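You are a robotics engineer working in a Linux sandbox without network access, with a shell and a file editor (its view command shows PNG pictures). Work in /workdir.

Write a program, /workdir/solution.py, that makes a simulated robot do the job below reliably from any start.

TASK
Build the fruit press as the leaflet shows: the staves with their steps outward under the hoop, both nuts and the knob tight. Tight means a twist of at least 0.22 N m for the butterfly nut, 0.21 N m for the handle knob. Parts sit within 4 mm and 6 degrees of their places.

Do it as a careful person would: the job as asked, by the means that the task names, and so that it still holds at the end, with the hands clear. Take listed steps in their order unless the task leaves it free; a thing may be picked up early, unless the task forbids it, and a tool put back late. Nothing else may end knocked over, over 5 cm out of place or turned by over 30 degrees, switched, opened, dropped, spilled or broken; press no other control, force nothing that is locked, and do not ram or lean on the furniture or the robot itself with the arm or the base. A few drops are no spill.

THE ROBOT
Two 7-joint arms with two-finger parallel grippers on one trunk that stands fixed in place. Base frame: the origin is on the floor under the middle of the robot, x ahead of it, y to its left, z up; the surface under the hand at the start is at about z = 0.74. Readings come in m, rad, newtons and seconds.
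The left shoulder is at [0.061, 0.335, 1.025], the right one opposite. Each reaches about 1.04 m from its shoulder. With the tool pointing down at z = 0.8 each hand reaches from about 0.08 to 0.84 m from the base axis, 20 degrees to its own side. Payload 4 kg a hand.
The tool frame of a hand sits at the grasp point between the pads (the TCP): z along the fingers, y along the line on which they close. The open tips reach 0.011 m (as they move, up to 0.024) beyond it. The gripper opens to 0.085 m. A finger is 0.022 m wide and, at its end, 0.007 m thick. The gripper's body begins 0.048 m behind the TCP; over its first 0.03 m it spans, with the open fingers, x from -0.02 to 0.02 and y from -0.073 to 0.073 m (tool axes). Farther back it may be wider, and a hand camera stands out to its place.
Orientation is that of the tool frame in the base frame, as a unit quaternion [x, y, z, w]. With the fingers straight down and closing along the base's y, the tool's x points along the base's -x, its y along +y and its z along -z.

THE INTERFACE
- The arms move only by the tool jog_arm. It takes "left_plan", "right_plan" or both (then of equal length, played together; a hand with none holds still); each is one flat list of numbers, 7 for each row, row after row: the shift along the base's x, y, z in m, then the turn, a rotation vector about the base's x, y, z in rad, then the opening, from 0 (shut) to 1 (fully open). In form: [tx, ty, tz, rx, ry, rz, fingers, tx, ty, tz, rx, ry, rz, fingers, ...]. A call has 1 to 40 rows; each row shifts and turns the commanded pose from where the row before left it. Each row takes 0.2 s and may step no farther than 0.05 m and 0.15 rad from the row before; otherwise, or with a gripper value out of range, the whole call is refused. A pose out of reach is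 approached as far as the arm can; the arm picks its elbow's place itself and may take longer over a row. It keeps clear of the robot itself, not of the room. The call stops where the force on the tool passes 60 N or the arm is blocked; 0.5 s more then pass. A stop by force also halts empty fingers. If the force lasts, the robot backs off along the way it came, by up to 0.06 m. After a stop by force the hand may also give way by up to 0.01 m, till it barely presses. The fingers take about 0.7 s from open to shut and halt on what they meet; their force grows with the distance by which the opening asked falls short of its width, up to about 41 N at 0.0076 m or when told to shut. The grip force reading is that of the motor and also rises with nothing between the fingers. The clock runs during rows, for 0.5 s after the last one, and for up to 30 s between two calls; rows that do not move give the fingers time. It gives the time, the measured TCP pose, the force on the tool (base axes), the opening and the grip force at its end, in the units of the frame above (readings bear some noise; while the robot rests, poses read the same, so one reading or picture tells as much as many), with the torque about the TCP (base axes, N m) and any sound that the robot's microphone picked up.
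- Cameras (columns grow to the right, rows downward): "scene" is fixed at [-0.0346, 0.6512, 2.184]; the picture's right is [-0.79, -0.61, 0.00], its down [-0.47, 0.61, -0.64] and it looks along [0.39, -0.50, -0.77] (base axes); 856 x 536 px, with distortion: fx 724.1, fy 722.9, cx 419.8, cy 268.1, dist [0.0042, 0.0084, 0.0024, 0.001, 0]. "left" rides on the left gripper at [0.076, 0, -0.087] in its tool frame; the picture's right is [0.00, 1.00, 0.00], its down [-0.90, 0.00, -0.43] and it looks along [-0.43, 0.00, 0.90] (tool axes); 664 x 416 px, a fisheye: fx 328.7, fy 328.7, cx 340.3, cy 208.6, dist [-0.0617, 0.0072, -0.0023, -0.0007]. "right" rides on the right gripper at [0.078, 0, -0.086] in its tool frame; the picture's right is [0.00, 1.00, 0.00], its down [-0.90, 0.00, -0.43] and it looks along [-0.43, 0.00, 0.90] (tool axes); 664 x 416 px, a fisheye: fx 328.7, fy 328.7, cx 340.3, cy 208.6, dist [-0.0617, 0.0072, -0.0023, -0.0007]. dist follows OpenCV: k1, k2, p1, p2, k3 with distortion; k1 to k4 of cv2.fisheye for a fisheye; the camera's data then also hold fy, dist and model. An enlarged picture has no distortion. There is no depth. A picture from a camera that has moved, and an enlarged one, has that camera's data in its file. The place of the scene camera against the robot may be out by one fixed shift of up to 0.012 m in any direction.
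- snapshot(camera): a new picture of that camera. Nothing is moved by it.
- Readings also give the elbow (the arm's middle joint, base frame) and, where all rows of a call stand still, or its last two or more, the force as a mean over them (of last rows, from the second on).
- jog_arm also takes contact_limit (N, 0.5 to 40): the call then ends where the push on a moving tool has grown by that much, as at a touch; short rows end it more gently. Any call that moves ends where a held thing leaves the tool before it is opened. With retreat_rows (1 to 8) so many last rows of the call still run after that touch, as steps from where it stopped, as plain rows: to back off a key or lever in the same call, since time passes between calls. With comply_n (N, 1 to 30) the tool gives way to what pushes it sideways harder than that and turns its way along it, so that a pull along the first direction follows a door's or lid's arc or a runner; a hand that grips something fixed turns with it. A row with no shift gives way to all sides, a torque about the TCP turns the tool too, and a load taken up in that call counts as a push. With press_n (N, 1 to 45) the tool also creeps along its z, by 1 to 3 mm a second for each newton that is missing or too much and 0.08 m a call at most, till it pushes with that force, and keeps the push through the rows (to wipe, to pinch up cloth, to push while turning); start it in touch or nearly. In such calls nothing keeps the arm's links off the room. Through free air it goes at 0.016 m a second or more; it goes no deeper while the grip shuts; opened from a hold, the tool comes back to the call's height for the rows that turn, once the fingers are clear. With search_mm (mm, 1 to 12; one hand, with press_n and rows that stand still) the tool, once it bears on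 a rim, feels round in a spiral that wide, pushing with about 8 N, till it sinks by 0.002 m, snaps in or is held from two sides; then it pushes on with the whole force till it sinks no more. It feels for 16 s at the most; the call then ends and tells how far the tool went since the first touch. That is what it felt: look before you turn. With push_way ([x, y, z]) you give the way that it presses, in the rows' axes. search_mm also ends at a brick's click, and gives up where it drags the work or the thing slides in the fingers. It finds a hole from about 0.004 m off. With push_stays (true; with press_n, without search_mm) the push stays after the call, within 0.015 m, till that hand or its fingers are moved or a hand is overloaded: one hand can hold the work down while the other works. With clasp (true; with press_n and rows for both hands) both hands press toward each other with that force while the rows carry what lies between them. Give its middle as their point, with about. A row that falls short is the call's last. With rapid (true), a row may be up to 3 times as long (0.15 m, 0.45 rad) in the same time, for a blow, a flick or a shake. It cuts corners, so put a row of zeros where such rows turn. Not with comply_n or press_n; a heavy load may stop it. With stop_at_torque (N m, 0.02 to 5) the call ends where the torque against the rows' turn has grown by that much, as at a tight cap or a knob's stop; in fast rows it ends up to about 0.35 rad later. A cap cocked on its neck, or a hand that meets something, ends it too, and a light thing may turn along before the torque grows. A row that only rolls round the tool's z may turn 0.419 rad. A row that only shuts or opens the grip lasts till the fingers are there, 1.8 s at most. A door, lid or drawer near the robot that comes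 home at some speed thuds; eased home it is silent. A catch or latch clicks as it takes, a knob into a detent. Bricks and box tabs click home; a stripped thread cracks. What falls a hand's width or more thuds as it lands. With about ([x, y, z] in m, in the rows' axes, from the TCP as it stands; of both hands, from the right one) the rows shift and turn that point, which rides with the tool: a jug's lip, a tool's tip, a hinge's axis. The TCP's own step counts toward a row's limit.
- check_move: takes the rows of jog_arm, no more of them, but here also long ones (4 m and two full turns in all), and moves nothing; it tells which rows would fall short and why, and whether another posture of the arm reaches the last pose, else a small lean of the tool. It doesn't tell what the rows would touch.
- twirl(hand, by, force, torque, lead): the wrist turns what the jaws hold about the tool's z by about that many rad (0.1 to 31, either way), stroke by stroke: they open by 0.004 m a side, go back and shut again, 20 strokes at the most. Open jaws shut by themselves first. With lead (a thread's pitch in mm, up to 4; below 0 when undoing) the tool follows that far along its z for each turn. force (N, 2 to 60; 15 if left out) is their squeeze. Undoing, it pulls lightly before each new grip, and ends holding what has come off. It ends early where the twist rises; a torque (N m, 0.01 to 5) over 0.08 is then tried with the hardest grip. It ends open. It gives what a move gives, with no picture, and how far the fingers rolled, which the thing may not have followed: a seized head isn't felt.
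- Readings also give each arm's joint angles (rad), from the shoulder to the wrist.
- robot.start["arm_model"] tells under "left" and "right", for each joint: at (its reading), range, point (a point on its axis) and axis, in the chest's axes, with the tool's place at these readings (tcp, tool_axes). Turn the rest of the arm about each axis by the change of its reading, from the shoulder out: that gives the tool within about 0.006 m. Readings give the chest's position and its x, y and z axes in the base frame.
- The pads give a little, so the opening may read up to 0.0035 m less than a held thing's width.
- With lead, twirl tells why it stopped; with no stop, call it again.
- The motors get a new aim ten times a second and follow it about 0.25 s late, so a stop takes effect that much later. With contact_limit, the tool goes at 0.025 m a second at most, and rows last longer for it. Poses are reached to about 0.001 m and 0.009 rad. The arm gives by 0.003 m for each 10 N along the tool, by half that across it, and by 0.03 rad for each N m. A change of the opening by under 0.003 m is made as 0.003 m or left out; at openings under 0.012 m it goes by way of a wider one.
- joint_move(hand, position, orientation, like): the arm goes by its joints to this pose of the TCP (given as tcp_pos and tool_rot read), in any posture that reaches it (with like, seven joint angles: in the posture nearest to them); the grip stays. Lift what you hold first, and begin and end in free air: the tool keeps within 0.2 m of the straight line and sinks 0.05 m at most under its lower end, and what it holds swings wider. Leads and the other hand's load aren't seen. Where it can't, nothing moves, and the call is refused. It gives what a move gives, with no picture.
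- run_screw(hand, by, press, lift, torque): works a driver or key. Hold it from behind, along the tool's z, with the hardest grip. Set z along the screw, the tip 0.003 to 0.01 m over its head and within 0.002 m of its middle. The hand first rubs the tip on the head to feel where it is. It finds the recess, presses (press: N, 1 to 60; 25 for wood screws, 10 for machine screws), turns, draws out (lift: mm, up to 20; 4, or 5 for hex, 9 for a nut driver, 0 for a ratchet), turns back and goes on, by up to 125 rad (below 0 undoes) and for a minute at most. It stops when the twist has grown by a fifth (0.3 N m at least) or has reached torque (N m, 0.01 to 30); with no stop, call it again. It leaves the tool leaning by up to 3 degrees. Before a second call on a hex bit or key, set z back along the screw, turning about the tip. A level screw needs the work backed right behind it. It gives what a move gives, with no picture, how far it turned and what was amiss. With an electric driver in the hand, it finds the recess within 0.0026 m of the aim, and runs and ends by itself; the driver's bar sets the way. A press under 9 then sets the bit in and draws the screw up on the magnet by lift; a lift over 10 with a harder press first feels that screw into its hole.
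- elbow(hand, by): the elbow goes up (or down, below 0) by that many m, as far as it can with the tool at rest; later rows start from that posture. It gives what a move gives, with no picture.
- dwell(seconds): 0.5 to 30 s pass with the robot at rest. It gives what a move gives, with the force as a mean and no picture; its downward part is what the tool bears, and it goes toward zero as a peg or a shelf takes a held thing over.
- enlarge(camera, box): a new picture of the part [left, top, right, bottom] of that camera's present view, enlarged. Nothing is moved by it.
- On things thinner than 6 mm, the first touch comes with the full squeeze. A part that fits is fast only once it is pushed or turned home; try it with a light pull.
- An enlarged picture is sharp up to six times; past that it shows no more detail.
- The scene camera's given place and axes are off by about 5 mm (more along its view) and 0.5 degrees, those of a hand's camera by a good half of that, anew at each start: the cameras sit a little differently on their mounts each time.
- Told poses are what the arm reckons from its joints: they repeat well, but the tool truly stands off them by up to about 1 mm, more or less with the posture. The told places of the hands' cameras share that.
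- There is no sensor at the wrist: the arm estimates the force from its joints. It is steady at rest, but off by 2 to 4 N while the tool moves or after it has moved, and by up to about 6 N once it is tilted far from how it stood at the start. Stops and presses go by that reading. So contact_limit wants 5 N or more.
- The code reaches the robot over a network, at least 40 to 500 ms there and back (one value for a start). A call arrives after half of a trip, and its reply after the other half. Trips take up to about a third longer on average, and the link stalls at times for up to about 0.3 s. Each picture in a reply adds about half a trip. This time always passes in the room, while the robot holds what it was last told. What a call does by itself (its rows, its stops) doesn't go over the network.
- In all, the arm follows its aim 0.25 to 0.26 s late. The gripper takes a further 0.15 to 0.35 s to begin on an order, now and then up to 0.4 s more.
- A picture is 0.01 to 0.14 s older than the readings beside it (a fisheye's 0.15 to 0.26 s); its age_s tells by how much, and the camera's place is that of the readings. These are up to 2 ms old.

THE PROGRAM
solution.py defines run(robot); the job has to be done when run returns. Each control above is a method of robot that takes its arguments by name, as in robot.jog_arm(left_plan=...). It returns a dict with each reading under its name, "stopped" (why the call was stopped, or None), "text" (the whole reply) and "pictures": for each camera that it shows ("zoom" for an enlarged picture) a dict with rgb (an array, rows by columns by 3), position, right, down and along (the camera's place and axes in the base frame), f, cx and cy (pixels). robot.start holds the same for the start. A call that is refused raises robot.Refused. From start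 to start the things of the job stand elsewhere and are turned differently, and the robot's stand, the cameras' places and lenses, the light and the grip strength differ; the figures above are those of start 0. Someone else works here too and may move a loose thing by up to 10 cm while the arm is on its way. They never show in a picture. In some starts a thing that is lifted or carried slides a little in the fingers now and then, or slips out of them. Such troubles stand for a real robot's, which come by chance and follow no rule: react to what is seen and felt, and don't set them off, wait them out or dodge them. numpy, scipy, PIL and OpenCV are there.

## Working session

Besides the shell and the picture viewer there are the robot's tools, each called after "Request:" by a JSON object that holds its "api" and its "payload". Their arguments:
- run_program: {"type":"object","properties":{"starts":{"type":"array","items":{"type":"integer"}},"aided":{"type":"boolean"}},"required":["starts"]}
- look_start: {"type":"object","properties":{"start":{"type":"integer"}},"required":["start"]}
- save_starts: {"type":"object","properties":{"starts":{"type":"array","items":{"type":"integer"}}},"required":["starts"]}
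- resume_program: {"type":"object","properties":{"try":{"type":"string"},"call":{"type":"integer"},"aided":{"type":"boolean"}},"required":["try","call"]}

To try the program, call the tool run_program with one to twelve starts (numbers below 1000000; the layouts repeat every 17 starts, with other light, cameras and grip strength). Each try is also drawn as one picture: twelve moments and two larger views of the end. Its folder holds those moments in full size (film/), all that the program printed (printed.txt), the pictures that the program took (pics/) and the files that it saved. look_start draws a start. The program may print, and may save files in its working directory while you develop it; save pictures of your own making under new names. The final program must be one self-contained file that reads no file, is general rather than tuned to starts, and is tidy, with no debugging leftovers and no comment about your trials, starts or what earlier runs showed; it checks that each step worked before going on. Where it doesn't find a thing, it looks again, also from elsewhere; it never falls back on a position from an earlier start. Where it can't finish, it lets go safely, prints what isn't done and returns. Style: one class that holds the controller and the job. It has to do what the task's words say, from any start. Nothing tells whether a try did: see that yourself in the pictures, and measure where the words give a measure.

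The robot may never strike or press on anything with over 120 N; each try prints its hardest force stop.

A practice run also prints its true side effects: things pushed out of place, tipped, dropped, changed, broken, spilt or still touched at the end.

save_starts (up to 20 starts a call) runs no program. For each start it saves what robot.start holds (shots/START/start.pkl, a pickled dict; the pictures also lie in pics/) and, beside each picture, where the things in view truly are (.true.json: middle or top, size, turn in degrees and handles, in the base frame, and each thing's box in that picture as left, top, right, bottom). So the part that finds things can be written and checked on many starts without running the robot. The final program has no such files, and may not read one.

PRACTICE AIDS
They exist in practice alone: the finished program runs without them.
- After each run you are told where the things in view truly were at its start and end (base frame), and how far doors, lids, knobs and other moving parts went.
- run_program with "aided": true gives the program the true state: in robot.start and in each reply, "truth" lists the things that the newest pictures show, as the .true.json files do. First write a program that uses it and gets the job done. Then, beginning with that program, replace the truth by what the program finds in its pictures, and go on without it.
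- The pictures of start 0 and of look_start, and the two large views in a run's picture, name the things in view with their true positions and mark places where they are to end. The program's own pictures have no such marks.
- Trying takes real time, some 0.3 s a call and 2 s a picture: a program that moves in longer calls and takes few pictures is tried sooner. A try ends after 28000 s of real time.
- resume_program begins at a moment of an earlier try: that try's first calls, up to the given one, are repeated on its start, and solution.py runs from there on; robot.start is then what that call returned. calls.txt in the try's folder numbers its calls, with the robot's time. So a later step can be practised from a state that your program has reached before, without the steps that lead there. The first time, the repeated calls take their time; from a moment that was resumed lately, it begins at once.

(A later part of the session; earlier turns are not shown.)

```bash
cd /workdir; cat src/a_geometry.py src/b_shapes.py
```

```text
"""Builds the table-top fruit press from its loose parts, in the leaflet's order.

Every part has a small solid model. The hand cameras first find the parts by colour and outline; the
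models' edges are then fitted to enlarged pictures before each grasp and before each insertion, so that
the held part and its seat are always measured against each other in one picture.

A pose is a 4x4 matrix. Models are written in mm, everything else is in m, rad and N.
"""
import functools
import itertools
from types import SimpleNamespace as Record

import cv2
import numpy as np
from numpy.linalg import inv, norm
from scipy.spatial import ConvexHull, KDTree
from scipy.spatial.transform import Rotation

MM = 0.001
DEG = np.pi / 180


# ---------------------------------------------------------------- poses

def pose(x=0.0, y=0.0, z=0.0, rx=0.0, ry=0.0, rz=0.0):
    """The pose with this position and rotation vector."""
    matrix = np.eye(4)
    matrix[:3, :3] = Rotation.from_rotvec((rx, ry, rz)).as_matrix()
    matrix[:3, 3] = x, y, z
    return matrix


def numbers(matrix):
    """Position and rotation vector of a pose."""
    return np.r_[matrix[:3, 3], Rotation.from_matrix(matrix[:3, :3]).as_rotvec()]


def pose_of_axes(position, x, y, z):
    return pose(*position, *Rotation.from_matrix(np.column_stack((x, y, z))).as_rotvec())


def apply(matrix, points):
    return np.asarray(points) @ matrix[:3, :3].T + matrix[:3, 3]


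def unit(vectors):
    return vectors / np.maximum(norm(vectors, axis=-1, keepdims=True), 1e-12)


def wrap(angle):
    return (angle + np.pi) % (2 * np.pi) - np.pi


def heading(vector):
    return np.arctan2(vector[1], vector[0])


def raised(matrix, height):
    return pose(z=height) @ matrix


def grid(*axes):
    return np.stack(np.meshgrid(*axes, indexing="ij"), -1).reshape(-1, len(axes))


DOWN = pose(rx=np.pi)
HALF_TURN = pose(rz=np.pi)


# ---------------------------------------------------------------- solid models

def rectangle(x0, x1, y0, y1, z):
    return np.array([(x0, y0, z), (x1, y0, z), (x1, y1, z), (x0, y1, z)], float)


def circle(radius, z, x=0.0, corners=48):
    angles = np.arange(corners) * 2 * np.pi / corners
    return np.column_stack((x + radius * np.cos(angles), radius * np.sin(angles), np.full(corners, z)))


def loft(sections, colour=None, rims=None, sides=True, hole=False, solid=True, rounded=False, turn=0.0):
    """A convex body (or a hole) through cross-sections that run counter-clockwise, from the bottom up.

    Its edges are rows of: start, end, the normals of both faces, and whether it shows only as an outline.
    """
    here = apply(pose(rz=turn), np.array(sections) * MM)
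    ahead = np.roll(here, -1, 1)
    count = here.shape[1]
    walls = unit(np.cross((ahead - here)[:-1] + (ahead - here)[1:], np.diff(here + ahead, axis=0)))
    walls *= -1 if hole else 1
    lid = np.tile(unit(np.cross(here[-1], ahead[-1]).sum(0)), (1, count, 1))
    faces = np.concatenate((walls[:1] if hole else -lid, walls, lid))
    edges = [np.zeros((0, 13))]
    for k in range(len(here)) if rims is None else rims:
        edges.append(np.column_stack((here[k], ahead[k], faces[k], faces[k + 1], np.full(count, rounded))))
    for k in range(len(walls) if sides and not hole else 0):
        edges.append(np.column_stack((here[k], here[k + 1], walls[k], np.roll(walls[k], 1, 0),
                                      np.full(count, count > 12))))
    corners = here[:, ::max(1, count // 24)].reshape(-1, 3) if solid and not hole else None
    return Record(edges=np.vstack(edges), corners=corners, colour=colour)


def box(x0, x1, y0, y1, z0, z1, colour=None, **options):
    return loft([rectangle(x0, x1, y0, y1, z) for z in (z0, z1)], colour, **options)


def lathe(profile, colour=None, x=0.0, corners=48, **options):
    return loft([circle(radius, z, x, corners) for radius, z in profile], colour, **options)


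def plate(outline, y0, y1, colour=None, **options):
    """A flat body with this outline in x and z, between two planes of y."""
    return loft([[(x, y, z) for x, z in outline] for y in (y1, y0)], colour, **options)


def model(pieces, spacing=2.0):
    """Joins pieces: points along their edges for the pictures, and convex hulls for sight and clearance."""
    edges = np.vstack([piece.edges for piece in pieces])
    counts = np.maximum(1, np.round(norm(edges[:, 3:6] - edges[:, :3], axis=1) / (spacing * MM))).astype(int)
    along = np.concatenate([(np.arange(count) + 0.5) / count for count in counts])
    edges = np.repeat(edges, counts, 0)
    spans = edges[:, 3:6] - edges[:, :3]
    solids = [piece for piece in pieces if piece.corners is not None]
    hulls = [np.unique(ConvexHull(piece.corners).equations.round(6), axis=0) for piece in solids]
    points = edges[:, :3] + along[:, None] * spans
    low, high = points.min(0), points.max(0)
    bulk = np.vstack([points] + [piece.corners for piece in solids])
    bulk = bulk[np.unique(np.floor(bulk / (4 * MM)), axis=0, return_index=True)[1]]
    return Record(points=points, tangents=unit(spans), normals=edges[:, 6:12].reshape(-1, 2, 3),
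                  smooth=edges[:, 12] > 0, solids=solids, bulk=bulk, planes=np.vstack(hulls),
                  firsts=np.cumsum([0] + [len(hull) for hull in hulls[:-1]]),
                  low=low, high=high, middle=(low + high) / 2, radius=norm(high - low) / 2)


def distances(shape, points):
    """How far each point is outside each solid of a model (negative inside)."""
    return np.maximum.reduceat(points @ shape.planes[:, :3].T + shape.planes[:, 3], shape.firsts, axis=1)


def skin(shape, count, random):
    """Points and normals, evenly strewn over the coloured surface of a model."""
    hulls = [ConvexHull(solid.corners) for solid in shape.solids if solid.colour is not None]
    triangles = np.vstack([hull.points[hull.simplices] for hull in hulls])
    normals = np.vstack([hull.equations[:, :3] for hull in hulls])
    areas = norm(np.cross(triangles[:, 1] - triangles[:, 0], triangles[:, 2] - triangles[:, 0]), axis=1)
    chosen = np.searchsorted(np.cumsum(areas), (np.arange(count) + 0.5) / count * areas.sum())
    points = (random.dirichlet((1, 1, 1), count)[:, :, None] * triangles[chosen]).sum(1)
    bare = distances(shape, points + 0.3 * MM * normals[chosen]).min(1) > 0
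    return points[bare], normals[chosen][bare]


def hidden(shape, points, eye):
    """Which points the model hides from the eye, all in the model's frame."""
    rays = eye - points
    share = np.clip(((shape.middle - points) * rays).sum(1) / (rays * rays).sum(1), 0, 1)
    result = norm(points + share[:, None] * rays - shape.middle, axis=1) < shape.radius
    if result.any():
        points, rays = points[result] + 0.3 * MM * unit(rays[result]), rays[result]
        slope = rays @ shape.planes[:, :3].T
        slope[np.abs(slope) < 1e-12] = 1e-12
        crossing = -(points @ shape.planes[:, :3].T + shape.planes[:, 3] + 0.1 * MM) / slope
        enters = np.maximum.reduceat(np.where(slope < 0, crossing, 0), shape.firsts, axis=1)
        leaves = np.minimum.reduceat(np.where(slope > 0, crossing, 1), shape.firsts, axis=1)
        result[result] = (np.maximum(enters, 0) < np.minimum(leaves, 1)).any(1)
    return result


# ---------------------------------------------------------------- the parts

POST = 98.1
SLOT_ANGLES = (18 + 36 * np.arange(10)) * DEG
BOTH_ENDS = (0, np.pi)


def basin_model():
    """The posts stand on its x axis and the spout points along -y."""
    pieces = [lathe([(81.8, 0), (86, 24)], "red", corners=96),
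              lathe([(82, 5), (82, 24)], corners=96, hole=True, rims=[1]),
              lathe([(74.2, 5), (74.2, 27.8)], corners=96, rims=[1], sides=False, solid=False),
              lathe([(41.8, 5), (41.8, 27.8)], hole=True, rims=[1]),
              box(-15, 15, -117, -84, 8, 16, "red", rims=[1], sides=False)]
    for angle in SLOT_ANGLES:
        pieces.append(loft([rectangle(49.92, 61.23, -14.13, 14.13, 26.3), rectangle(48.75, 62.4, -15.3, 15.3, 27.8)],
                           hole=True, turn=angle))
    for end in BOTH_ENDS:
        pieces += [box(80, 112, -20, 20, 0, 5, "red", rims=[1], sides=False, turn=end),
                   lathe([(11, 4), (11, 26)], "red", POST, 16, rims=[], sides=False, turn=end),
                   lathe([(6.9, 26), (6.9, 140)], None, POST, 24, rims=[1], turn=end),
                   lathe([(4, 140), (4, 177.3), (3.2, 178.3)], None, POST, 24, rims=[2], turn=end)]
    return model(pieces, 2.5)


def stave_model():
    """Its step faces +y."""
    top = [rectangle(-14, 14, -5.5, 0.9, 79), rectangle(-14, 14, -5.5, 0.9, 95), rectangle(-11.4, 11.4, -5.5, -3, 102)]
    return model([box(-14, 14, -5.5, 5.5, 0, 79, "wood"), loft(top, "wood", rims=[1, 2])], 2)


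def hoop_model():
    """Its lugs lie on the y axis."""
    pieces = [lathe([(62.1, 0), (62.1, 15.5)], corners=96, solid=False, rounded=True),
              lathe([(59.1, 0), (59.1, 15.5)], corners=96, hole=True, rounded=True)]
    pieces += [box(-6.8, 6.8, 62, 83.8, 0.5, 14, "red", rounded=True, turn=end) for end in BOTH_ENDS]
    pieces += [box(59.5, 61.3, -8, 8, 0.3, 15.2, "red", rims=[], sides=False, turn=k * 15 * DEG) for k in range(24)]
    return model(pieces, 2)


def beam_model():
    """The beam along x, with the press plate below it and the screw above."""
    pieces = [box(-112, 112, -16, 16, 40, 62, "wood"),
              lathe([(46, 0), (46, 14)], "wood"),
              lathe([(13.4, 62), (13.4, 67)], corners=6, turn=30 * DEG),
              lathe([(6, 67), (6, 85.5)], corners=16, rims=[], sides=False),
              lathe([(10, 85.5), (10, 88.7)], corners=32),
              box(-5, 5, -5, 5, 88.7, 98),
              lathe([(4, 100), (4, 111.3), (3.2, 112.3)], corners=24, rims=[2])]
    pieces += [lathe([(4.76, 40), (4.76, 62)], None, POST, 24, hole=True, rims=[1], turn=end) for end in BOTH_ENDS]
    return model(pieces, 1.5)


def handle_model():
    pieces = [lathe([(13, 0), (13, 12)], "red", corners=32), box(-5.1, 5.1, -5.1, 5.1, 0, 12, hole=True, rims=[1])]
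    for end in BOTH_ENDS:
        pieces += [lathe([(6, 0), (8.9, 3), (8.9, 9), (6, 12)], "red", 58.2, 24, rims=[1, 2, 3], turn=end),
                   box(10, 58, -5.8, 5.8, 2.5, 9.3, "red", turn=end)]
    return model(pieces, 1)


def nut_model():
    wing = [(7, 3), (12.6, 3.7), (18.8, 12), (18.8, 20), (12.7, 20), (7, 10.7)]
    pieces = [lathe([(9, 0), (7.5, 10.7)], "brass", corners=32),
              lathe([(4.4, 0), (4.4, 10.7)], corners=24, hole=True, rims=[1])]
    return model(pieces + [plate(wing, -1.8, 1.8, "brass", turn=end) for end in BOTH_ENDS], 0.7)


def knob_model():
    flutes = 1 + 0.028 * np.cos(np.arange(48) * np.pi / 2)
    profile = [(14.95, 0), (14.95, 15), (14.07, 18.3), (9, 21.4)]
    return model([loft([circle(radius * flutes, z) for radius, z in profile], "black", rims=[0, 2, 3])], 1)


SHAPES = {"basin": basin_model(), "stave": stave_model(), "hoop": hoop_model(), "beam": beam_model(),
          "handle": handle_model(), "nut": nut_model(), "knob": knob_model(),
          "rack": model([box(-94, 94, -17, 17, 0, 19, "wood")]),
          "leaflet": model([plate([(0, 0), (175, 0), (141, 265)], -211, 211, "paper")], 10)}


# ---------------------------------------------------------------- the robot

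HANDS = ("left", "right")
SIDE = {"left": 1, "right": -1}
SHOULDER = {hand: np.array([0.061, 0.335 * SIDE[hand], 1.025]) for hand in HANDS}
UPPER_ARM, FOREARM, WRIST_TO_TCP = 0.4208, 0.3143, 0.3095
FULL_WIDTH = 0.0852
NOMINAL_MOUNT = pose_of_axes((0.0764, 0, -0.0863), (0, 1, 0), (-0.9026, 0, -0.4305), (-0.4305, 0, 0.9026))


def tip_reach(width):
    """How far the fingertips stand beyond the TCP at this opening."""
    return (11 + 57.15 * (np.cos(np.arcsin(width / (114.3 * MM) - 0.1)) - 0.764)) * MM


@functools.lru_cache(maxsize=256)
def gripper_model(width, whole=True):
    """The fingers at this opening, in the tool frame; whole adds the wrist and what it carries."""
    half, tip = width / MM / 2, tip_reach(width) / MM
    root = tip - 37.4
    pieces = [loft([rectangle(-20, 20, -45, 45, -98), rectangle(-20, 20, -45, 45, -80),
                    rectangle(-20, 20, -12, 12, -47)])]
    for end in BOTH_ENDS:
        pieces += [loft([rectangle(-x, x, half, half + 6.6, z) for x, z in ((11, root), (11, tip - 3), (8, tip))],
                        turn=end),
                   box(-8, 8, half + 6.6, half + 15.5, root, tip - 7, turn=end),
                   loft([rectangle(-19.5, 19.5, 6, 19, -72), rectangle(-19.5, 19.5, half, half + 13, root)], turn=end),
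                   loft([rectangle(-14, 14, 40, 70, -75), rectangle(-14, 14, half, half + 31, root)], turn=end)]
    if whole:
        pieces += [lathe([(40, -300), (40, -96)], corners=12), box(38, 102, -14, 14, -118, -80),
                   box(-56, -30, -20, 20, -118, -82), box(0, 83, -56, 56, -167, -142)]
    return model(pieces, 6)


def pads_model():
    """The wide-open pads in detail, from which a hand camera learns how it sits on its mount."""
    arc = [(6.3 + 4.7 * np.cos(angle), 6.3 + 4.7 * np.sin(angle)) for angle in np.linspace(0, np.pi / 2, 5)]
    outline = [(-11, -26.4), (11, -26.4)] + arc + [(-x, z) for x, z in reversed(arc)]
    pieces = []
    for end in BOTH_ENDS:
        pieces += [plate(outline, 44.16, 49.2, sides=False, turn=end),
                   plate(outline, 42.6, 44.16, rims=[1], sides=False, turn=end)]
    for piece in pieces:
        piece.edges = piece.edges[np.maximum(piece.edges[:, 2], piece.edges[:, 5]) > -20 * MM]
    return model(pieces, 1)


def strain(hand, tool):
    """How awkward a pose is for the arm with its elbow up; infinite where it is out of reach."""
    wrist = tool[:3, 3] - WRIST_TO_TCP * tool[:3, 2] - SHOULDER[hand]
    stretch, tilt = norm(wrist), np.arccos(np.clip(-tool[2, 2], -1, 1))
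    if not 0.3 < stretch < 0.728 or tilt > 58 * DEG:
        return np.inf
    outward = wrist / stretch
    foot = (UPPER_ARM ** 2 - FOREARM ** 2 + stretch ** 2) / (2 * stretch)
    elbow = foot * outward + np.sqrt(UPPER_ARM ** 2 - foot ** 2) * unit((0, 0, 1) - outward[2] * outward)
    forearm = unit(wrist - elbow) @ tool[:3, :3]
    bend, roll = np.arccos(forearm[2]), abs(heading(forearm))
    if not 0.35 < bend < 1.97 or roll > 2.65:
        return np.inf
    return 1.5 * tilt + 0.1 * roll + 2 * max(0, roll - 2.1) + 30 * max(0, stretch - 0.69) + 3 * max(0, bend - 1.85)


def drawn_in(hand, tool):
    """The pose itself if the arm reaches it, or else the first that it does on the way to its shoulder."""
    inward = unit((SHOULDER[hand] - tool[:3, 3]) * (1, 1, 0))
    nearer = (pose(*inward * distance) @ tool for distance in np.arange(0, 0.25, 0.005))
    return next((option for option in nearer if np.isfinite(strain(hand, option))), tool)


def ascent(hand, tool, height):
    """The way up from a pose to a height: straight up, and inward where the arm's reach demands it."""
    rise = max(0.0, height - tool[2, 3])
    if np.isfinite(strain(hand, raised(tool, rise))):
        return [raised(tool, rise)]
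    return [drawn_in(hand, raised(tool, part)) for part in np.linspace(0, rise, 2 + int(rise / 0.05))[1:]]


def tilt_and_swing(hand, tool, roll=0.0):
    """An orientation as a tilt from straight down and a heading, wound so that the wrist is near this roll."""
    axis = np.cross((0, 0, -1), tool[:3, 2])
    tilt = unit(axis) * np.arctan2(norm(axis), -tool[2, 2])
    bearing = heading(tool[:3, 3] - WRIST_TO_TCP * tool[:3, 2] - SHOULDER[hand]) + roll
    return np.r_[tilt[:2], bearing + wrap(heading(pose(0, 0, 0, *-tilt)[:3, :3] @ tool[:3, 0]) - bearing)]


def roll_of(hand, tool):
    """How far the wrist is wound counter-clockwise, seen from above, from the middle of its range."""
    return wrap(tilt_and_swing(hand, tool)[2] - heading(tool[:3, 3] - WRIST_TO_TCP * tool[:3, 2] - SHOULDER[hand]))


def glide(hand, start, goal, roll, pace):
    """Poses, one for each row, that ease from start to goal without winding the wrist past its end."""
    first = np.r_[start[:3, 3], tilt_and_swing(hand, start, roll)]
    change = np.r_[goal[:3, 3], tilt_and_swing(hand, goal)] - first
    if abs(wrap(change[5])) < 0.3:
        change[5] = wrap(change[5])
    rows = max(norm(change[:3]) / pace, norm(change[3:]) / 0.135, 1)
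    count = int(rows + 2.99) if rows > 1 else 1
    speeds = np.minimum(np.minimum(np.arange(count) + 1, count - np.arange(count)), 3)
    states = first + np.cumsum(speeds)[:, None] / speeds.sum() * change
    return [pose(*state[:5]) @ pose(rz=state[5]) @ DOWN for state in states]


# ---------------------------------------------------------------- how the parts are held and where they go

def grasp(centre, yaw, tilt, depth, width, final=True, cost=0.0):
    """Pads that meet a part round centre and close along its y turned by yaw; their tips go depth farther (mm).

    A final grasp is good for fitting the part; the others serve only to move it.
    """
    place = pose(*np.array(centre) * MM, rz=yaw * DEG) @ pose(ry=tilt * DEG) @ DOWN
    beyond = (depth - 5.7 * abs(np.sin(2 * tilt * DEG))) * MM
    return Record(place=place @ pose(z=beyond - tip_reach(width * MM)), width=width * MM, final=final, cost=cost)


def alike(one, other):
    """Whether two grasps put the fingers in much the same places."""
    return norm((one.place - other.place)[:3, 3]) < 0.015 and abs(one.place[:3, 1] @ other.place[:3, 1]) > 0.9


def fallen_grasps(height, yaws, depth, width):
    """Steep grasps, for a part that lies on its side or on its head."""
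    return [grasp((0, 0, height), yaw + flip, sign * tilt, depth, width, False, 0.5)
            for yaw in yaws for flip in FLIPS for sign in (1, -1) for tilt in (35, 45, 55, 70, 90, 110, 135)]


TILTS = (0, 6, -6, 12, -12, 18, -18, 25, -25)
FLIPS = (0, 180)
GRASPS = {
    "stave": [grasp((0, -2.3, 91.5), flip, tilt, 10.5, 6.4) for flip in FLIPS for tilt in TILTS]
    + [grasp((0, -1, 88), 90 + flip, tilt, 10.5, 28, False, 0.5) for flip in FLIPS for tilt in TILTS]
    + fallen_grasps(62, [90], 3, 28) + fallen_grasps(35, [90], 3, 28) + fallen_grasps(62, [0], 9, 11),
    "hoop": [grasp((0, 75.5 * end, 7.5), -90 * end + flip, tilt, 5.5, 13.6, not flip)
             for end in (1, -1) for flip in FLIPS for tilt in TILTS],
    "beam": [grasp((26 * np.cos(flip * DEG), 0, 52), flip, tilt, 9, 32) for flip in FLIPS for tilt in TILTS],
    "handle": [grasp((0, 0, 6.5), flip + yaw, tilt, 4.5, 26, cost=abs(yaw) / 10)
               for flip in FLIPS for yaw in (0, 20, -20) for tilt in TILTS],
    "nut": [grasp((0, 0, 16), 90 + flip, tilt, 7, 37.6, not tilt) for flip in FLIPS for tilt in TILTS]
    + [grasp((0, 0, 6), flip, tilt, 3, 17, False, 0.5) for flip in FLIPS for tilt in TILTS]
    + fallen_grasps(15, [90], 3, 37.6),
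    "knob": [grasp((0, 0, 9), yaw, tilt, 6, 29.7, not tilt) for yaw in range(15, 360, 30) for tilt in TILTS]
    + fallen_grasps(9, range(15, 180, 30), 6, 29.7),
    "basin": [grasp((63.2 * np.cos(yaw * DEG), 63.2 * np.sin(yaw * DEG), 18), yaw + 90 + flip, 0, 7, 45.6)
              for yaw in range(0, 360, 10) for flip in FLIPS],
}

# A nut runs down its stud by the tips of its wings; round its hub, the pads' edges can drive the wings hard.
HUB_GRASPS = [grasp((0, 0, 6), flip, 0, 3, 17) for flip in FLIPS]

SLOTS = [pose(rz=angle) @ pose(55.57 * MM, 0, 9 * MM, rz=-90 * DEG) for angle in SLOT_ANGLES]
RACK_SLOTS = [pose(36 * MM * k, 0, 5 * MM) for k in range(-2, 3)]
UPRIGHT, LYING = [np.eye(4)], [pose(rx=90 * DEG), pose(rx=-90 * DEG)]
ANY_WAY = np.arange(0, 360, 15) * DEG

# The leaflet's steps: what is done, with which kind of part, and every way it may sit, in the basin's frame.
STEPS = (("the five staves away from the spout", "stave", SLOTS[:5]),
         ("the five staves on the spout's side", "stave", SLOTS[5:]),
         ("the hoop", "hoop", [pose(z=88 * MM, rz=end) for end in BOTH_ENDS]),
         ("the beam", "beam", [pose(z=100 * MM, rz=end) for end in BOTH_ENDS]),
         ("the butterfly nuts", "nut", [pose(x * MM, 0, 162 * MM, rz=yaw) for x in (POST, -POST) for yaw in ANY_WAY]),
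         ("the handle", "handle", [pose(z=188.5 * MM, rz=end) for end in BOTH_ENDS]),
         ("the knob", "knob", [pose(z=200.3 * MM, rz=yaw) for yaw in ANY_WAY[::2]]))

THREADED, REVERSIBLE = ("nut", "knob"), ("hoop", "handle")
PITCH, THREAD_LENGTH = 1.25 * MM, 7.3 * MM
TWIST, TWIST_WHEN_SLIPPING = 0.45, 0.33

# For each part: the height above its seat at which it begins to engage.
ENTRY = {"stave": 18.8 * MM, "hoop": 23 * MM, "beam": 38.3 * MM, "nut": 16.3 * MM, "handle": 24 * MM, "knob": 12 * MM}

# For each thing: the colour by which it is sought, and the headings that are tried, in degrees.
LOOKS = {"leaflet": ("paper", range(-30, 31, 3)), "basin": ("red", range(0, 360, 6)), "beam": ("wood", range(0, 180, 5)),
         "rack": ("wood", range(0, 180, 5)), "hoop": ("red", range(0, 180, 6)), "handle": ("red", range(0, 180, 6)),
         "stave": ("wood", range(0, 360, 6)), "nut": ("brass", range(0, 180, 10)), "knob": ("black", (0, 15))}
```

```bash
cd /workdir; cat src/c_pictures.py
```

```text
# ---------------------------------------------------------------- pictures

def make_view(picture, mount, width):
    """A picture with its camera's true pose and the features in which edges and colours are sought."""
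    told = pose_of_axes(picture["position"], picture["right"], picture["down"], picture["along"])
    tool = told @ inv(NOMINAL_MOUNT)
    red, green, blue = cv2.split(np.log(cv2.GaussianBlur(picture["rgb"].astype(np.float32), (0, 0), 0.8) + 20))
    return Record(tool=tool, camera=tool @ mount, width=width, f=picture["f"], centre=(picture["cx"], picture["cy"]),
                  fisheye=picture["dist"][:4] if picture.get("model") == "fisheye" else None,
                  features=np.dstack(((red + green + blue) / 3, 1.5 * (red - green), 1.5 * (green - blue))))


def project(view, points):
    """Pixels of points that are given in the base frame."""
    local = apply(inv(view.camera), points)
    if view.fisheye is None:
        scale = 1 / np.maximum(local[:, 2], 1e-4)
    else:
        radius = np.maximum(np.hypot(local[:, 0], local[:, 1]), 1e-9)
        angle = np.arctan2(radius, local[:, 2])
        scale = angle * np.polyval([*view.fisheye[::-1], 1], np.minimum(angle, 1.3) ** 2) / radius
    return local[:, :2] * scale[:, None] * view.f + view.centre


def in_picture(view, pixels):
    inside = ((pixels > 4) & (pixels < np.array(view.features.shape[1::-1]) - 5)).all(1)
    return inside if view.fisheye is None else inside & (norm(pixels - view.centre, axis=1) < 0.94 * view.f)


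def visible_edges(view, bodies, blockers):
    """Points and tangents of those edges of the bodies that the camera sees. A body is a model and its pose."""
    eye = view.camera[:3, 3]
    points, tangents = [], []
    for shape, place in bodies:
        facing = np.einsum("ijk,ik->ij", shape.normals, unit(apply(inv(place), eye) - shape.points))
        seen = np.where(shape.smooth, facing.prod(1) < 0, facing.max(1) > 0.02)
        points.append(apply(place, shape.points[seen]))
        tangents.append(shape.tangents[seen] @ place[:3, :3].T)
    points, tangents = np.vstack(points), np.vstack(tangents)
    keep = in_picture(view, project(view, points)) & (norm(np.cross(tangents, unit(points - eye)), axis=1) > 0.25)
    for shape, place in bodies + blockers:
        keep[keep] = ~hidden(shape, apply(inv(place), points[keep]), apply(inv(place), eye))
    return points[keep], tangents[keep]


def edge_strengths(view, points, tangents, frame, span):
    """The picture's contrast within span pixels across each edge, and how the edge shifts as the frame moves."""
    pixels = project(view, points)
    along = unit(project(view, points + 1e-4 * tangents) - pixels)
    across = along[:, ::-1] * (-1, 1)
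    axes = frame[:3, :3].T
    motions = [*axes, *(np.cross(axis, points - frame[:3, 3]) for axis in axes)]
    shifts = np.column_stack([((project(view, points + 1e-5 * motion) - pixels) * across).sum(1) / 1e-5
                              for motion in motions])
    line = pixels[:, None] + np.arange(-span - 1, span + 2)[:, None] * across[:, None]
    values = sum(cv2.remap(view.features, (line + side * along[:, None]).astype(np.float32), None, cv2.INTER_LINEAR,
                           borderMode=cv2.BORDER_REPLICATE) for side in (-2, 0, 2)) / 3
    return norm(values[:, 2:] - values[:, :-2], axis=2), shifts


def ridges(strengths):
    """The strengths with all but their clear local maxima set to zero."""
    inner = strengths[:, 1:-1]
    return np.pad(inner * ((inner >= strengths[:, :-2]) & (inner > strengths[:, 2:]) & (inner > 0.03)), ((0, 0), (1, 1)))


def telling_edges(shifts, limits):
    """Indices of 400 edge points, drawn so that every way of moving is witnessed by equally many."""
    travel = shifts * limits
    leverage = np.cumsum((travel @ inv(travel.T @ travel + len(travel) * np.eye(6)) * travel).sum(1))
    return np.searchsorted(leverage, (np.arange(400) + 0.5) / 400 * leverage[-1])


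def vote(strengths, shifts, limits, tolerance):
    """The motion, within the limits, that brings most edges onto contrast."""
    span = strengths.shape[1] // 2
    travel = limits * np.percentile(np.abs(shifts), 80, axis=0)
    step = max(1.5, tolerance, travel.max() / 15)
    counts = (travel / step).astype(int) * (travel >= np.sort(travel)[-3])
    motions = grid(*(np.linspace(-limit, limit, 2 * count + 1) * (count > 0) for limit, count in zip(limits, counts)))
    reward = np.minimum(ridges(strengths) / 0.15, 1)
    reward = np.max([np.roll(reward, k, 1) * np.exp(-0.5 * (k / step) ** 2) for k in range(-8, 9)], axis=0)
    columns = (motions.astype(np.float32) @ shifts.T.astype(np.float32) + span + 0.5).astype(np.int32)
    total = reward[np.arange(len(shifts)), np.clip(columns, 0, 2 * span)].mean(1)
    return motions[np.argmax(total - 0.02 * ((motions / limits) ** 2).sum(1))]


def nearest_edges(strengths):
    """Offset, in pixels, and weight of the most likely edge on each line."""
    span = strengths.shape[1] // 2
    offsets = np.arange(-span, span + 1)
    peaks = ridges(strengths)
    best = np.clip(np.argmax(np.sqrt(peaks) * np.exp(-1.4 * (offsets / span) ** 2), axis=1), 1, 2 * span - 1)
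    rows = np.arange(len(best))
    before, top, after = (strengths[rows, best + k] for k in (-1, 0, 1))
    fraction = np.clip(0.5 * (before - after) / np.minimum(before - 2 * top + after, -1e-9), -0.5, 0.5)
    return offsets[best] + fraction, np.minimum(peaks[rows, best] / 0.15, 1)


def fit_edges(views, bodies, blockers, frame, limits):
    """Moves bodies as one, by about the limits along and round the frame's axes at most, to match the views.

    Returns that motion, in the base frame, and the share of the visible edges that the pictures bear out.
    """
    limits = np.array(limits, float)
    motion = np.zeros(6)
    for stage, reach in enumerate((None, 5, 3.4, 2.5, 2.5)):
        if stage < 2:
            begun = frame @ pose(*motion) @ inv(frame)
            moved = [(shape, begun @ place) for shape, place in bodies]
            sights = [(view, *visible_edges(view, moved, blockers(view))) for view in views]
            sights = [sight for sight in sights if len(sight[1]) > 20]
            if not sights:
                return np.eye(4), 0.0
            tolerance = max(1.2, *(0.3 * MM * view.f / norm(points - view.camera[:3, 3], axis=1).mean()
                                   for view, points, _ in sights))
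        if stage == 0:
            farthest = max(np.abs(edge_strengths(*sight, frame, 1)[1] * limits).sum(1).max() for sight in sights)
            reach = min(110, 8 + farthest) / tolerance
        now = frame @ pose(*motion)
        since = now @ inv(frame) @ inv(begun)
        found = [edge_strengths(view, apply(since, points), tangents, now, round(reach * tolerance))
                 for view, points, tangents in sights]
        strengths, shifts = (np.vstack(part) for part in zip(*found))
        telling = telling_edges(shifts, limits)
        if stage == 0:
            motion = vote(strengths[telling], shifts[telling], limits, tolerance)
            continue
        offsets, weights = nearest_edges(strengths)
        prior, step = (6 * tolerance / limits) ** 2, np.zeros(6)
        for _ in range(6):
            trust = weights / (1 + ((offsets - shifts @ step) / (reach * tolerance / 4)) ** 2) ** 1.5
            step = np.linalg.solve(shifts.T @ (shifts * trust[:, None]) + np.diag(prior),
                                   shifts.T @ (trust * offsets) - prior * motion)
        motion = numbers(pose(*motion) @ pose(*step))
    agreed = (weights > 0) & (np.abs(offsets - shifts @ step) < tolerance)
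    return frame @ pose(*motion) @ inv(frame), agreed[telling].mean()


# ---------------------------------------------------------------- maps of the table

TABLE = 0.74
CELL = 2 * MM
MAP_X, MAP_Y = np.arange(0.2, 1.0, CELL), np.arange(-0.72, 0.64, CELL)
LEVELS = (4 * MM, 10 * MM, 50 * MM)


def stands(place):
    """Whether a thing at this place stands upright on the table."""
    return place[2, 2] > np.cos(3 * DEG) and abs(place[2, 3] - TABLE) < 4 * MM


def outline_mask(view, bodies, margin):
    """The pixels that the bodies cover, widened by a margin."""
    mask = np.zeros(view.features.shape[:2], np.uint8)
    for shape, place in bodies:
        for solid in shape.solids:
            corners = solid.corners
            if len(corners) <= 12:
                corners = np.vstack([(corners[:, None] * share + corners * (1 - share)).reshape(-1, 3)
                                     for share in (0, 0.25, 0.5)])
            pixels = project(view, apply(place, corners))
            cv2.fillConvexPoly(mask, cv2.convexHull(pixels.round().astype(np.int32)), 1)
    return cv2.dilate(mask, np.ones((2 * margin + 1, 2 * margin + 1), np.uint8)) > 0


def add_maps(view):
    """Gives a wide view its colour pictures, and the pixel and weight of every map cell at each level."""
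    shape = len(MAP_X), len(MAP_Y)
    view.cells, view.weights = [], []
    for level in LEVELS:
        points = grid(MAP_X, MAP_Y, [TABLE + level])
        pixels = project(view, points)
        view.cells.append(pixels.reshape(*shape, 2).astype(np.float32))
        weights = in_picture(view, pixels) * (0.3 / norm(points - view.camera[:3, 3], axis=1)) ** 4
        view.weights.append(weights.reshape(shape).astype(np.float32))
    view.fingers = outline_mask(view, [(gripper_model(view.width, False), view.tool)], 10)
    on_table = (view.weights[0] > 0) & (np.abs(MAP_X - 0.6) < 0.15)[:, None] & (np.abs(MAP_Y) < 0.55)
    columns, rows = view.cells[0][on_table].astype(int).T
    grey = np.median(view.features[rows, columns][~view.fingers[rows, columns]], axis=0)
    luma, redness, yellowness = cv2.split(view.features - grey)
    luma = luma - cv2.medianBlur(np.clip(luma * 40 + 128, 0, 255).astype(np.uint8), 61) / np.float32(40) + 3.2
    warm = np.clip((redness + yellowness - 0.25) / 0.5, 0, 1)
    view.colours = {"red": np.clip((redness - 0.25) / 0.4, 0, 1), "wood": np.clip((yellowness - 0.2) / 0.3, 0, 1),
                    "brass": np.clip((yellowness - 0.4 * redness - 0.1) / 0.3, 0, 1), "warm": warm,
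                    "black": np.clip((-luma - 0.1) / 0.35, 0, 1) * (1 - warm), "paper": np.clip(luma / 0.15, -1, 1)}
    return view


def colour_maps(views, colour, known):
    """At each level, how strongly the views show this colour at each cell; known bodies are left out."""
    total, weight = np.zeros((2, len(LEVELS), len(MAP_X), len(MAP_Y)), np.float32)
    for view in views:
        clear = (~(view.fingers | outline_mask(view, known, 3))).astype(np.float32)
        for k, cells in enumerate(view.cells):
            both = cv2.remap(np.dstack((view.colours[colour] * clear, clear)), cells, None, cv2.INTER_LINEAR)
            total[k] += both[..., 0] * view.weights[k]
            weight[k] += both[..., 1] * view.weights[k]
    return total / (weight + 0.02)


def stencil(bodies):
    """At each level, square pictures that are positive inside the bodies' coloured solids and negative round them."""
    reach = max(norm(apply(place, shape.points)[:, :2], axis=1).max() for shape, place in bodies)
    steps = np.arange(-int(reach / CELL) - 7, int(reach / CELL) + 8) * CELL
    gap = np.full((len(LEVELS), len(steps), len(steps)), 1.0)
    for k, (shape, place) in itertools.product(range(len(LEVELS)), bodies):
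        coloured = [solid.colour is not None for solid in shape.solids]
        gaps = distances(shape, apply(inv(place), grid(steps, steps, [LEVELS[k]])))[:, coloured].min(1)
        gap[k] = np.minimum(gap[k], gaps.reshape(gap[k].shape))
    inside = (gap < 0) & (gap > -8 * MM)
    outside = (gap > 4 * MM) & (gap < 12 * MM) & inside.any((1, 2), keepdims=True)
    return (inside / inside.sum() - outside / outside.sum()).astype(np.float32)


def best_matches(maps, stencils, yaws, allowed, count):
    """The best few (score, pose) of stencils on maps, at least 2 cm apart."""
    middle = (stencils.shape[1] - 1) / 2
    best, best_yaw = np.full(allowed.shape, -1, np.float32), np.zeros(allowed.shape)
    for yaw in yaws:
        turn = cv2.getRotationMatrix2D((middle, middle), yaw / DEG, 1)
        score = sum(cv2.filter2D(level, -1, cv2.warpAffine(kernel, turn, kernel.shape), borderType=cv2.BORDER_CONSTANT)
                    for level, kernel in zip(maps, stencils) if kernel.any())
        best_yaw[score > best] = yaw
        best = np.maximum(best, score)
    best[~allowed] = -1
    matches = []
    for _ in range(count):
        row, column = np.unravel_index(best.argmax(), best.shape)
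        matches.append((float(best[row, column]), pose(MAP_X[row], MAP_Y[column], TABLE, rz=best_yaw[row, column])))
        cv2.circle(best, (int(column), int(row)), 10, -1, -1)
    return matches


def colour_evidence(view, colour, known, tabletop):
    """A picture that is 1 on this colour and -1 on others, and 0 off the table and wherever known bodies are."""
    columns, rows = view.cells[0][tabletop & (view.weights[0] > 0)].round().astype(int).T
    free = np.zeros(view.fingers.shape, np.uint8)
    free[rows, columns] = 1
    free = cv2.morphologyEx(free, cv2.MORPH_CLOSE, np.ones((5, 5), np.uint8)) > 0
    free &= ~(view.fingers | outline_mask(view, known, 1))
    return ((2 * view.colours[colour] - 1) * free).astype(np.float32)


def outline_scores(views, evidence, surface, positions, turns):
    """For many poses at once, how much more of the sought colour than of others their outlines enclose."""
    points, normals = (np.swapaxes(turns.as_matrix() @ vectors.T, 1, 2) for vectors in surface)
    points = points + positions[:, None]
    scores = -np.maximum(TABLE - 2 * MM - points[..., 2].min(1), 0) / 0.03
    for view, picture in zip(views, evidence):
        pixels = project(view, points.reshape(-1, 3)).reshape(len(points), -1, 2).astype(np.float32)
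        facing = np.maximum((normals * unit(view.camera[:3, 3] - positions)[:, None]).sum(2), 0)
        scores += (cv2.remap(picture, pixels, None, cv2.INTER_LINEAR) * facing).mean(1) * 4 / len(views)
    return scores


def fit_outline(views, evidence, shape, seeds, random):
    """Poses in any attitude whose outlines enclose the colour best, bred from random ones that touch the seed points."""
    points, normals = skin(shape, 260, random)
    surface = points - shape.middle, normals
    turns = Rotation.from_quat(random.normal(size=(1500, 4)))
    positions = random.choice(seeds, len(turns)) - turns.apply(random.choice(surface[0], len(turns)))
    scores = outline_scores(views, evidence, surface, positions, turns)
    for count, rounds, step in ((300, 20, 0.5), (100, 40, 0.3), (40, 80, 0.15), (20, 60, 0.05)):
        best = np.argsort(-scores)[:count]
        positions, turns, scores = positions[best], turns[best], scores[best]
        for _ in range(rounds):
            change = random.normal(size=(count, 6)) * step * random.random((count, 6)) ** 2
            tried = positions + change[:, :3] * shape.radius / 2, turns * Rotation.from_rotvec(2 * change[:, 3:])
            gained = outline_scores(views, evidence, surface, *tried)
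            better = (gained > scores)[:, None]
            positions, scores = np.where(better, tried[0], positions), np.maximum(gained, scores)
            turns = Rotation.from_quat(np.where(better, tried[1].as_quat(), turns.as_quat()))
    found = []
    for k in np.argsort(-scores):
        place = pose(*positions[k], *turns[k].as_rotvec()) @ pose(*-shape.middle)
        if all(norm(np.abs(place[:3, :3].T @ other[:3, :3]) - np.eye(3)) > 0.3
               or norm(apply(place, shape.middle) - apply(other, shape.middle)) > 0.008 for _, other in found):
            found.append((scores[k], place))
    return found[:3]


def likenesses(shape, place):
    """The pose and those that are turned from it by half a turn about the shape's middle, which look much alike."""
    turns = (np.eye(4), HALF_TURN, DOWN, HALF_TURN @ DOWN)
    return [place @ pose(*shape.middle) @ turn @ pose(*-shape.middle) for turn in turns]
```

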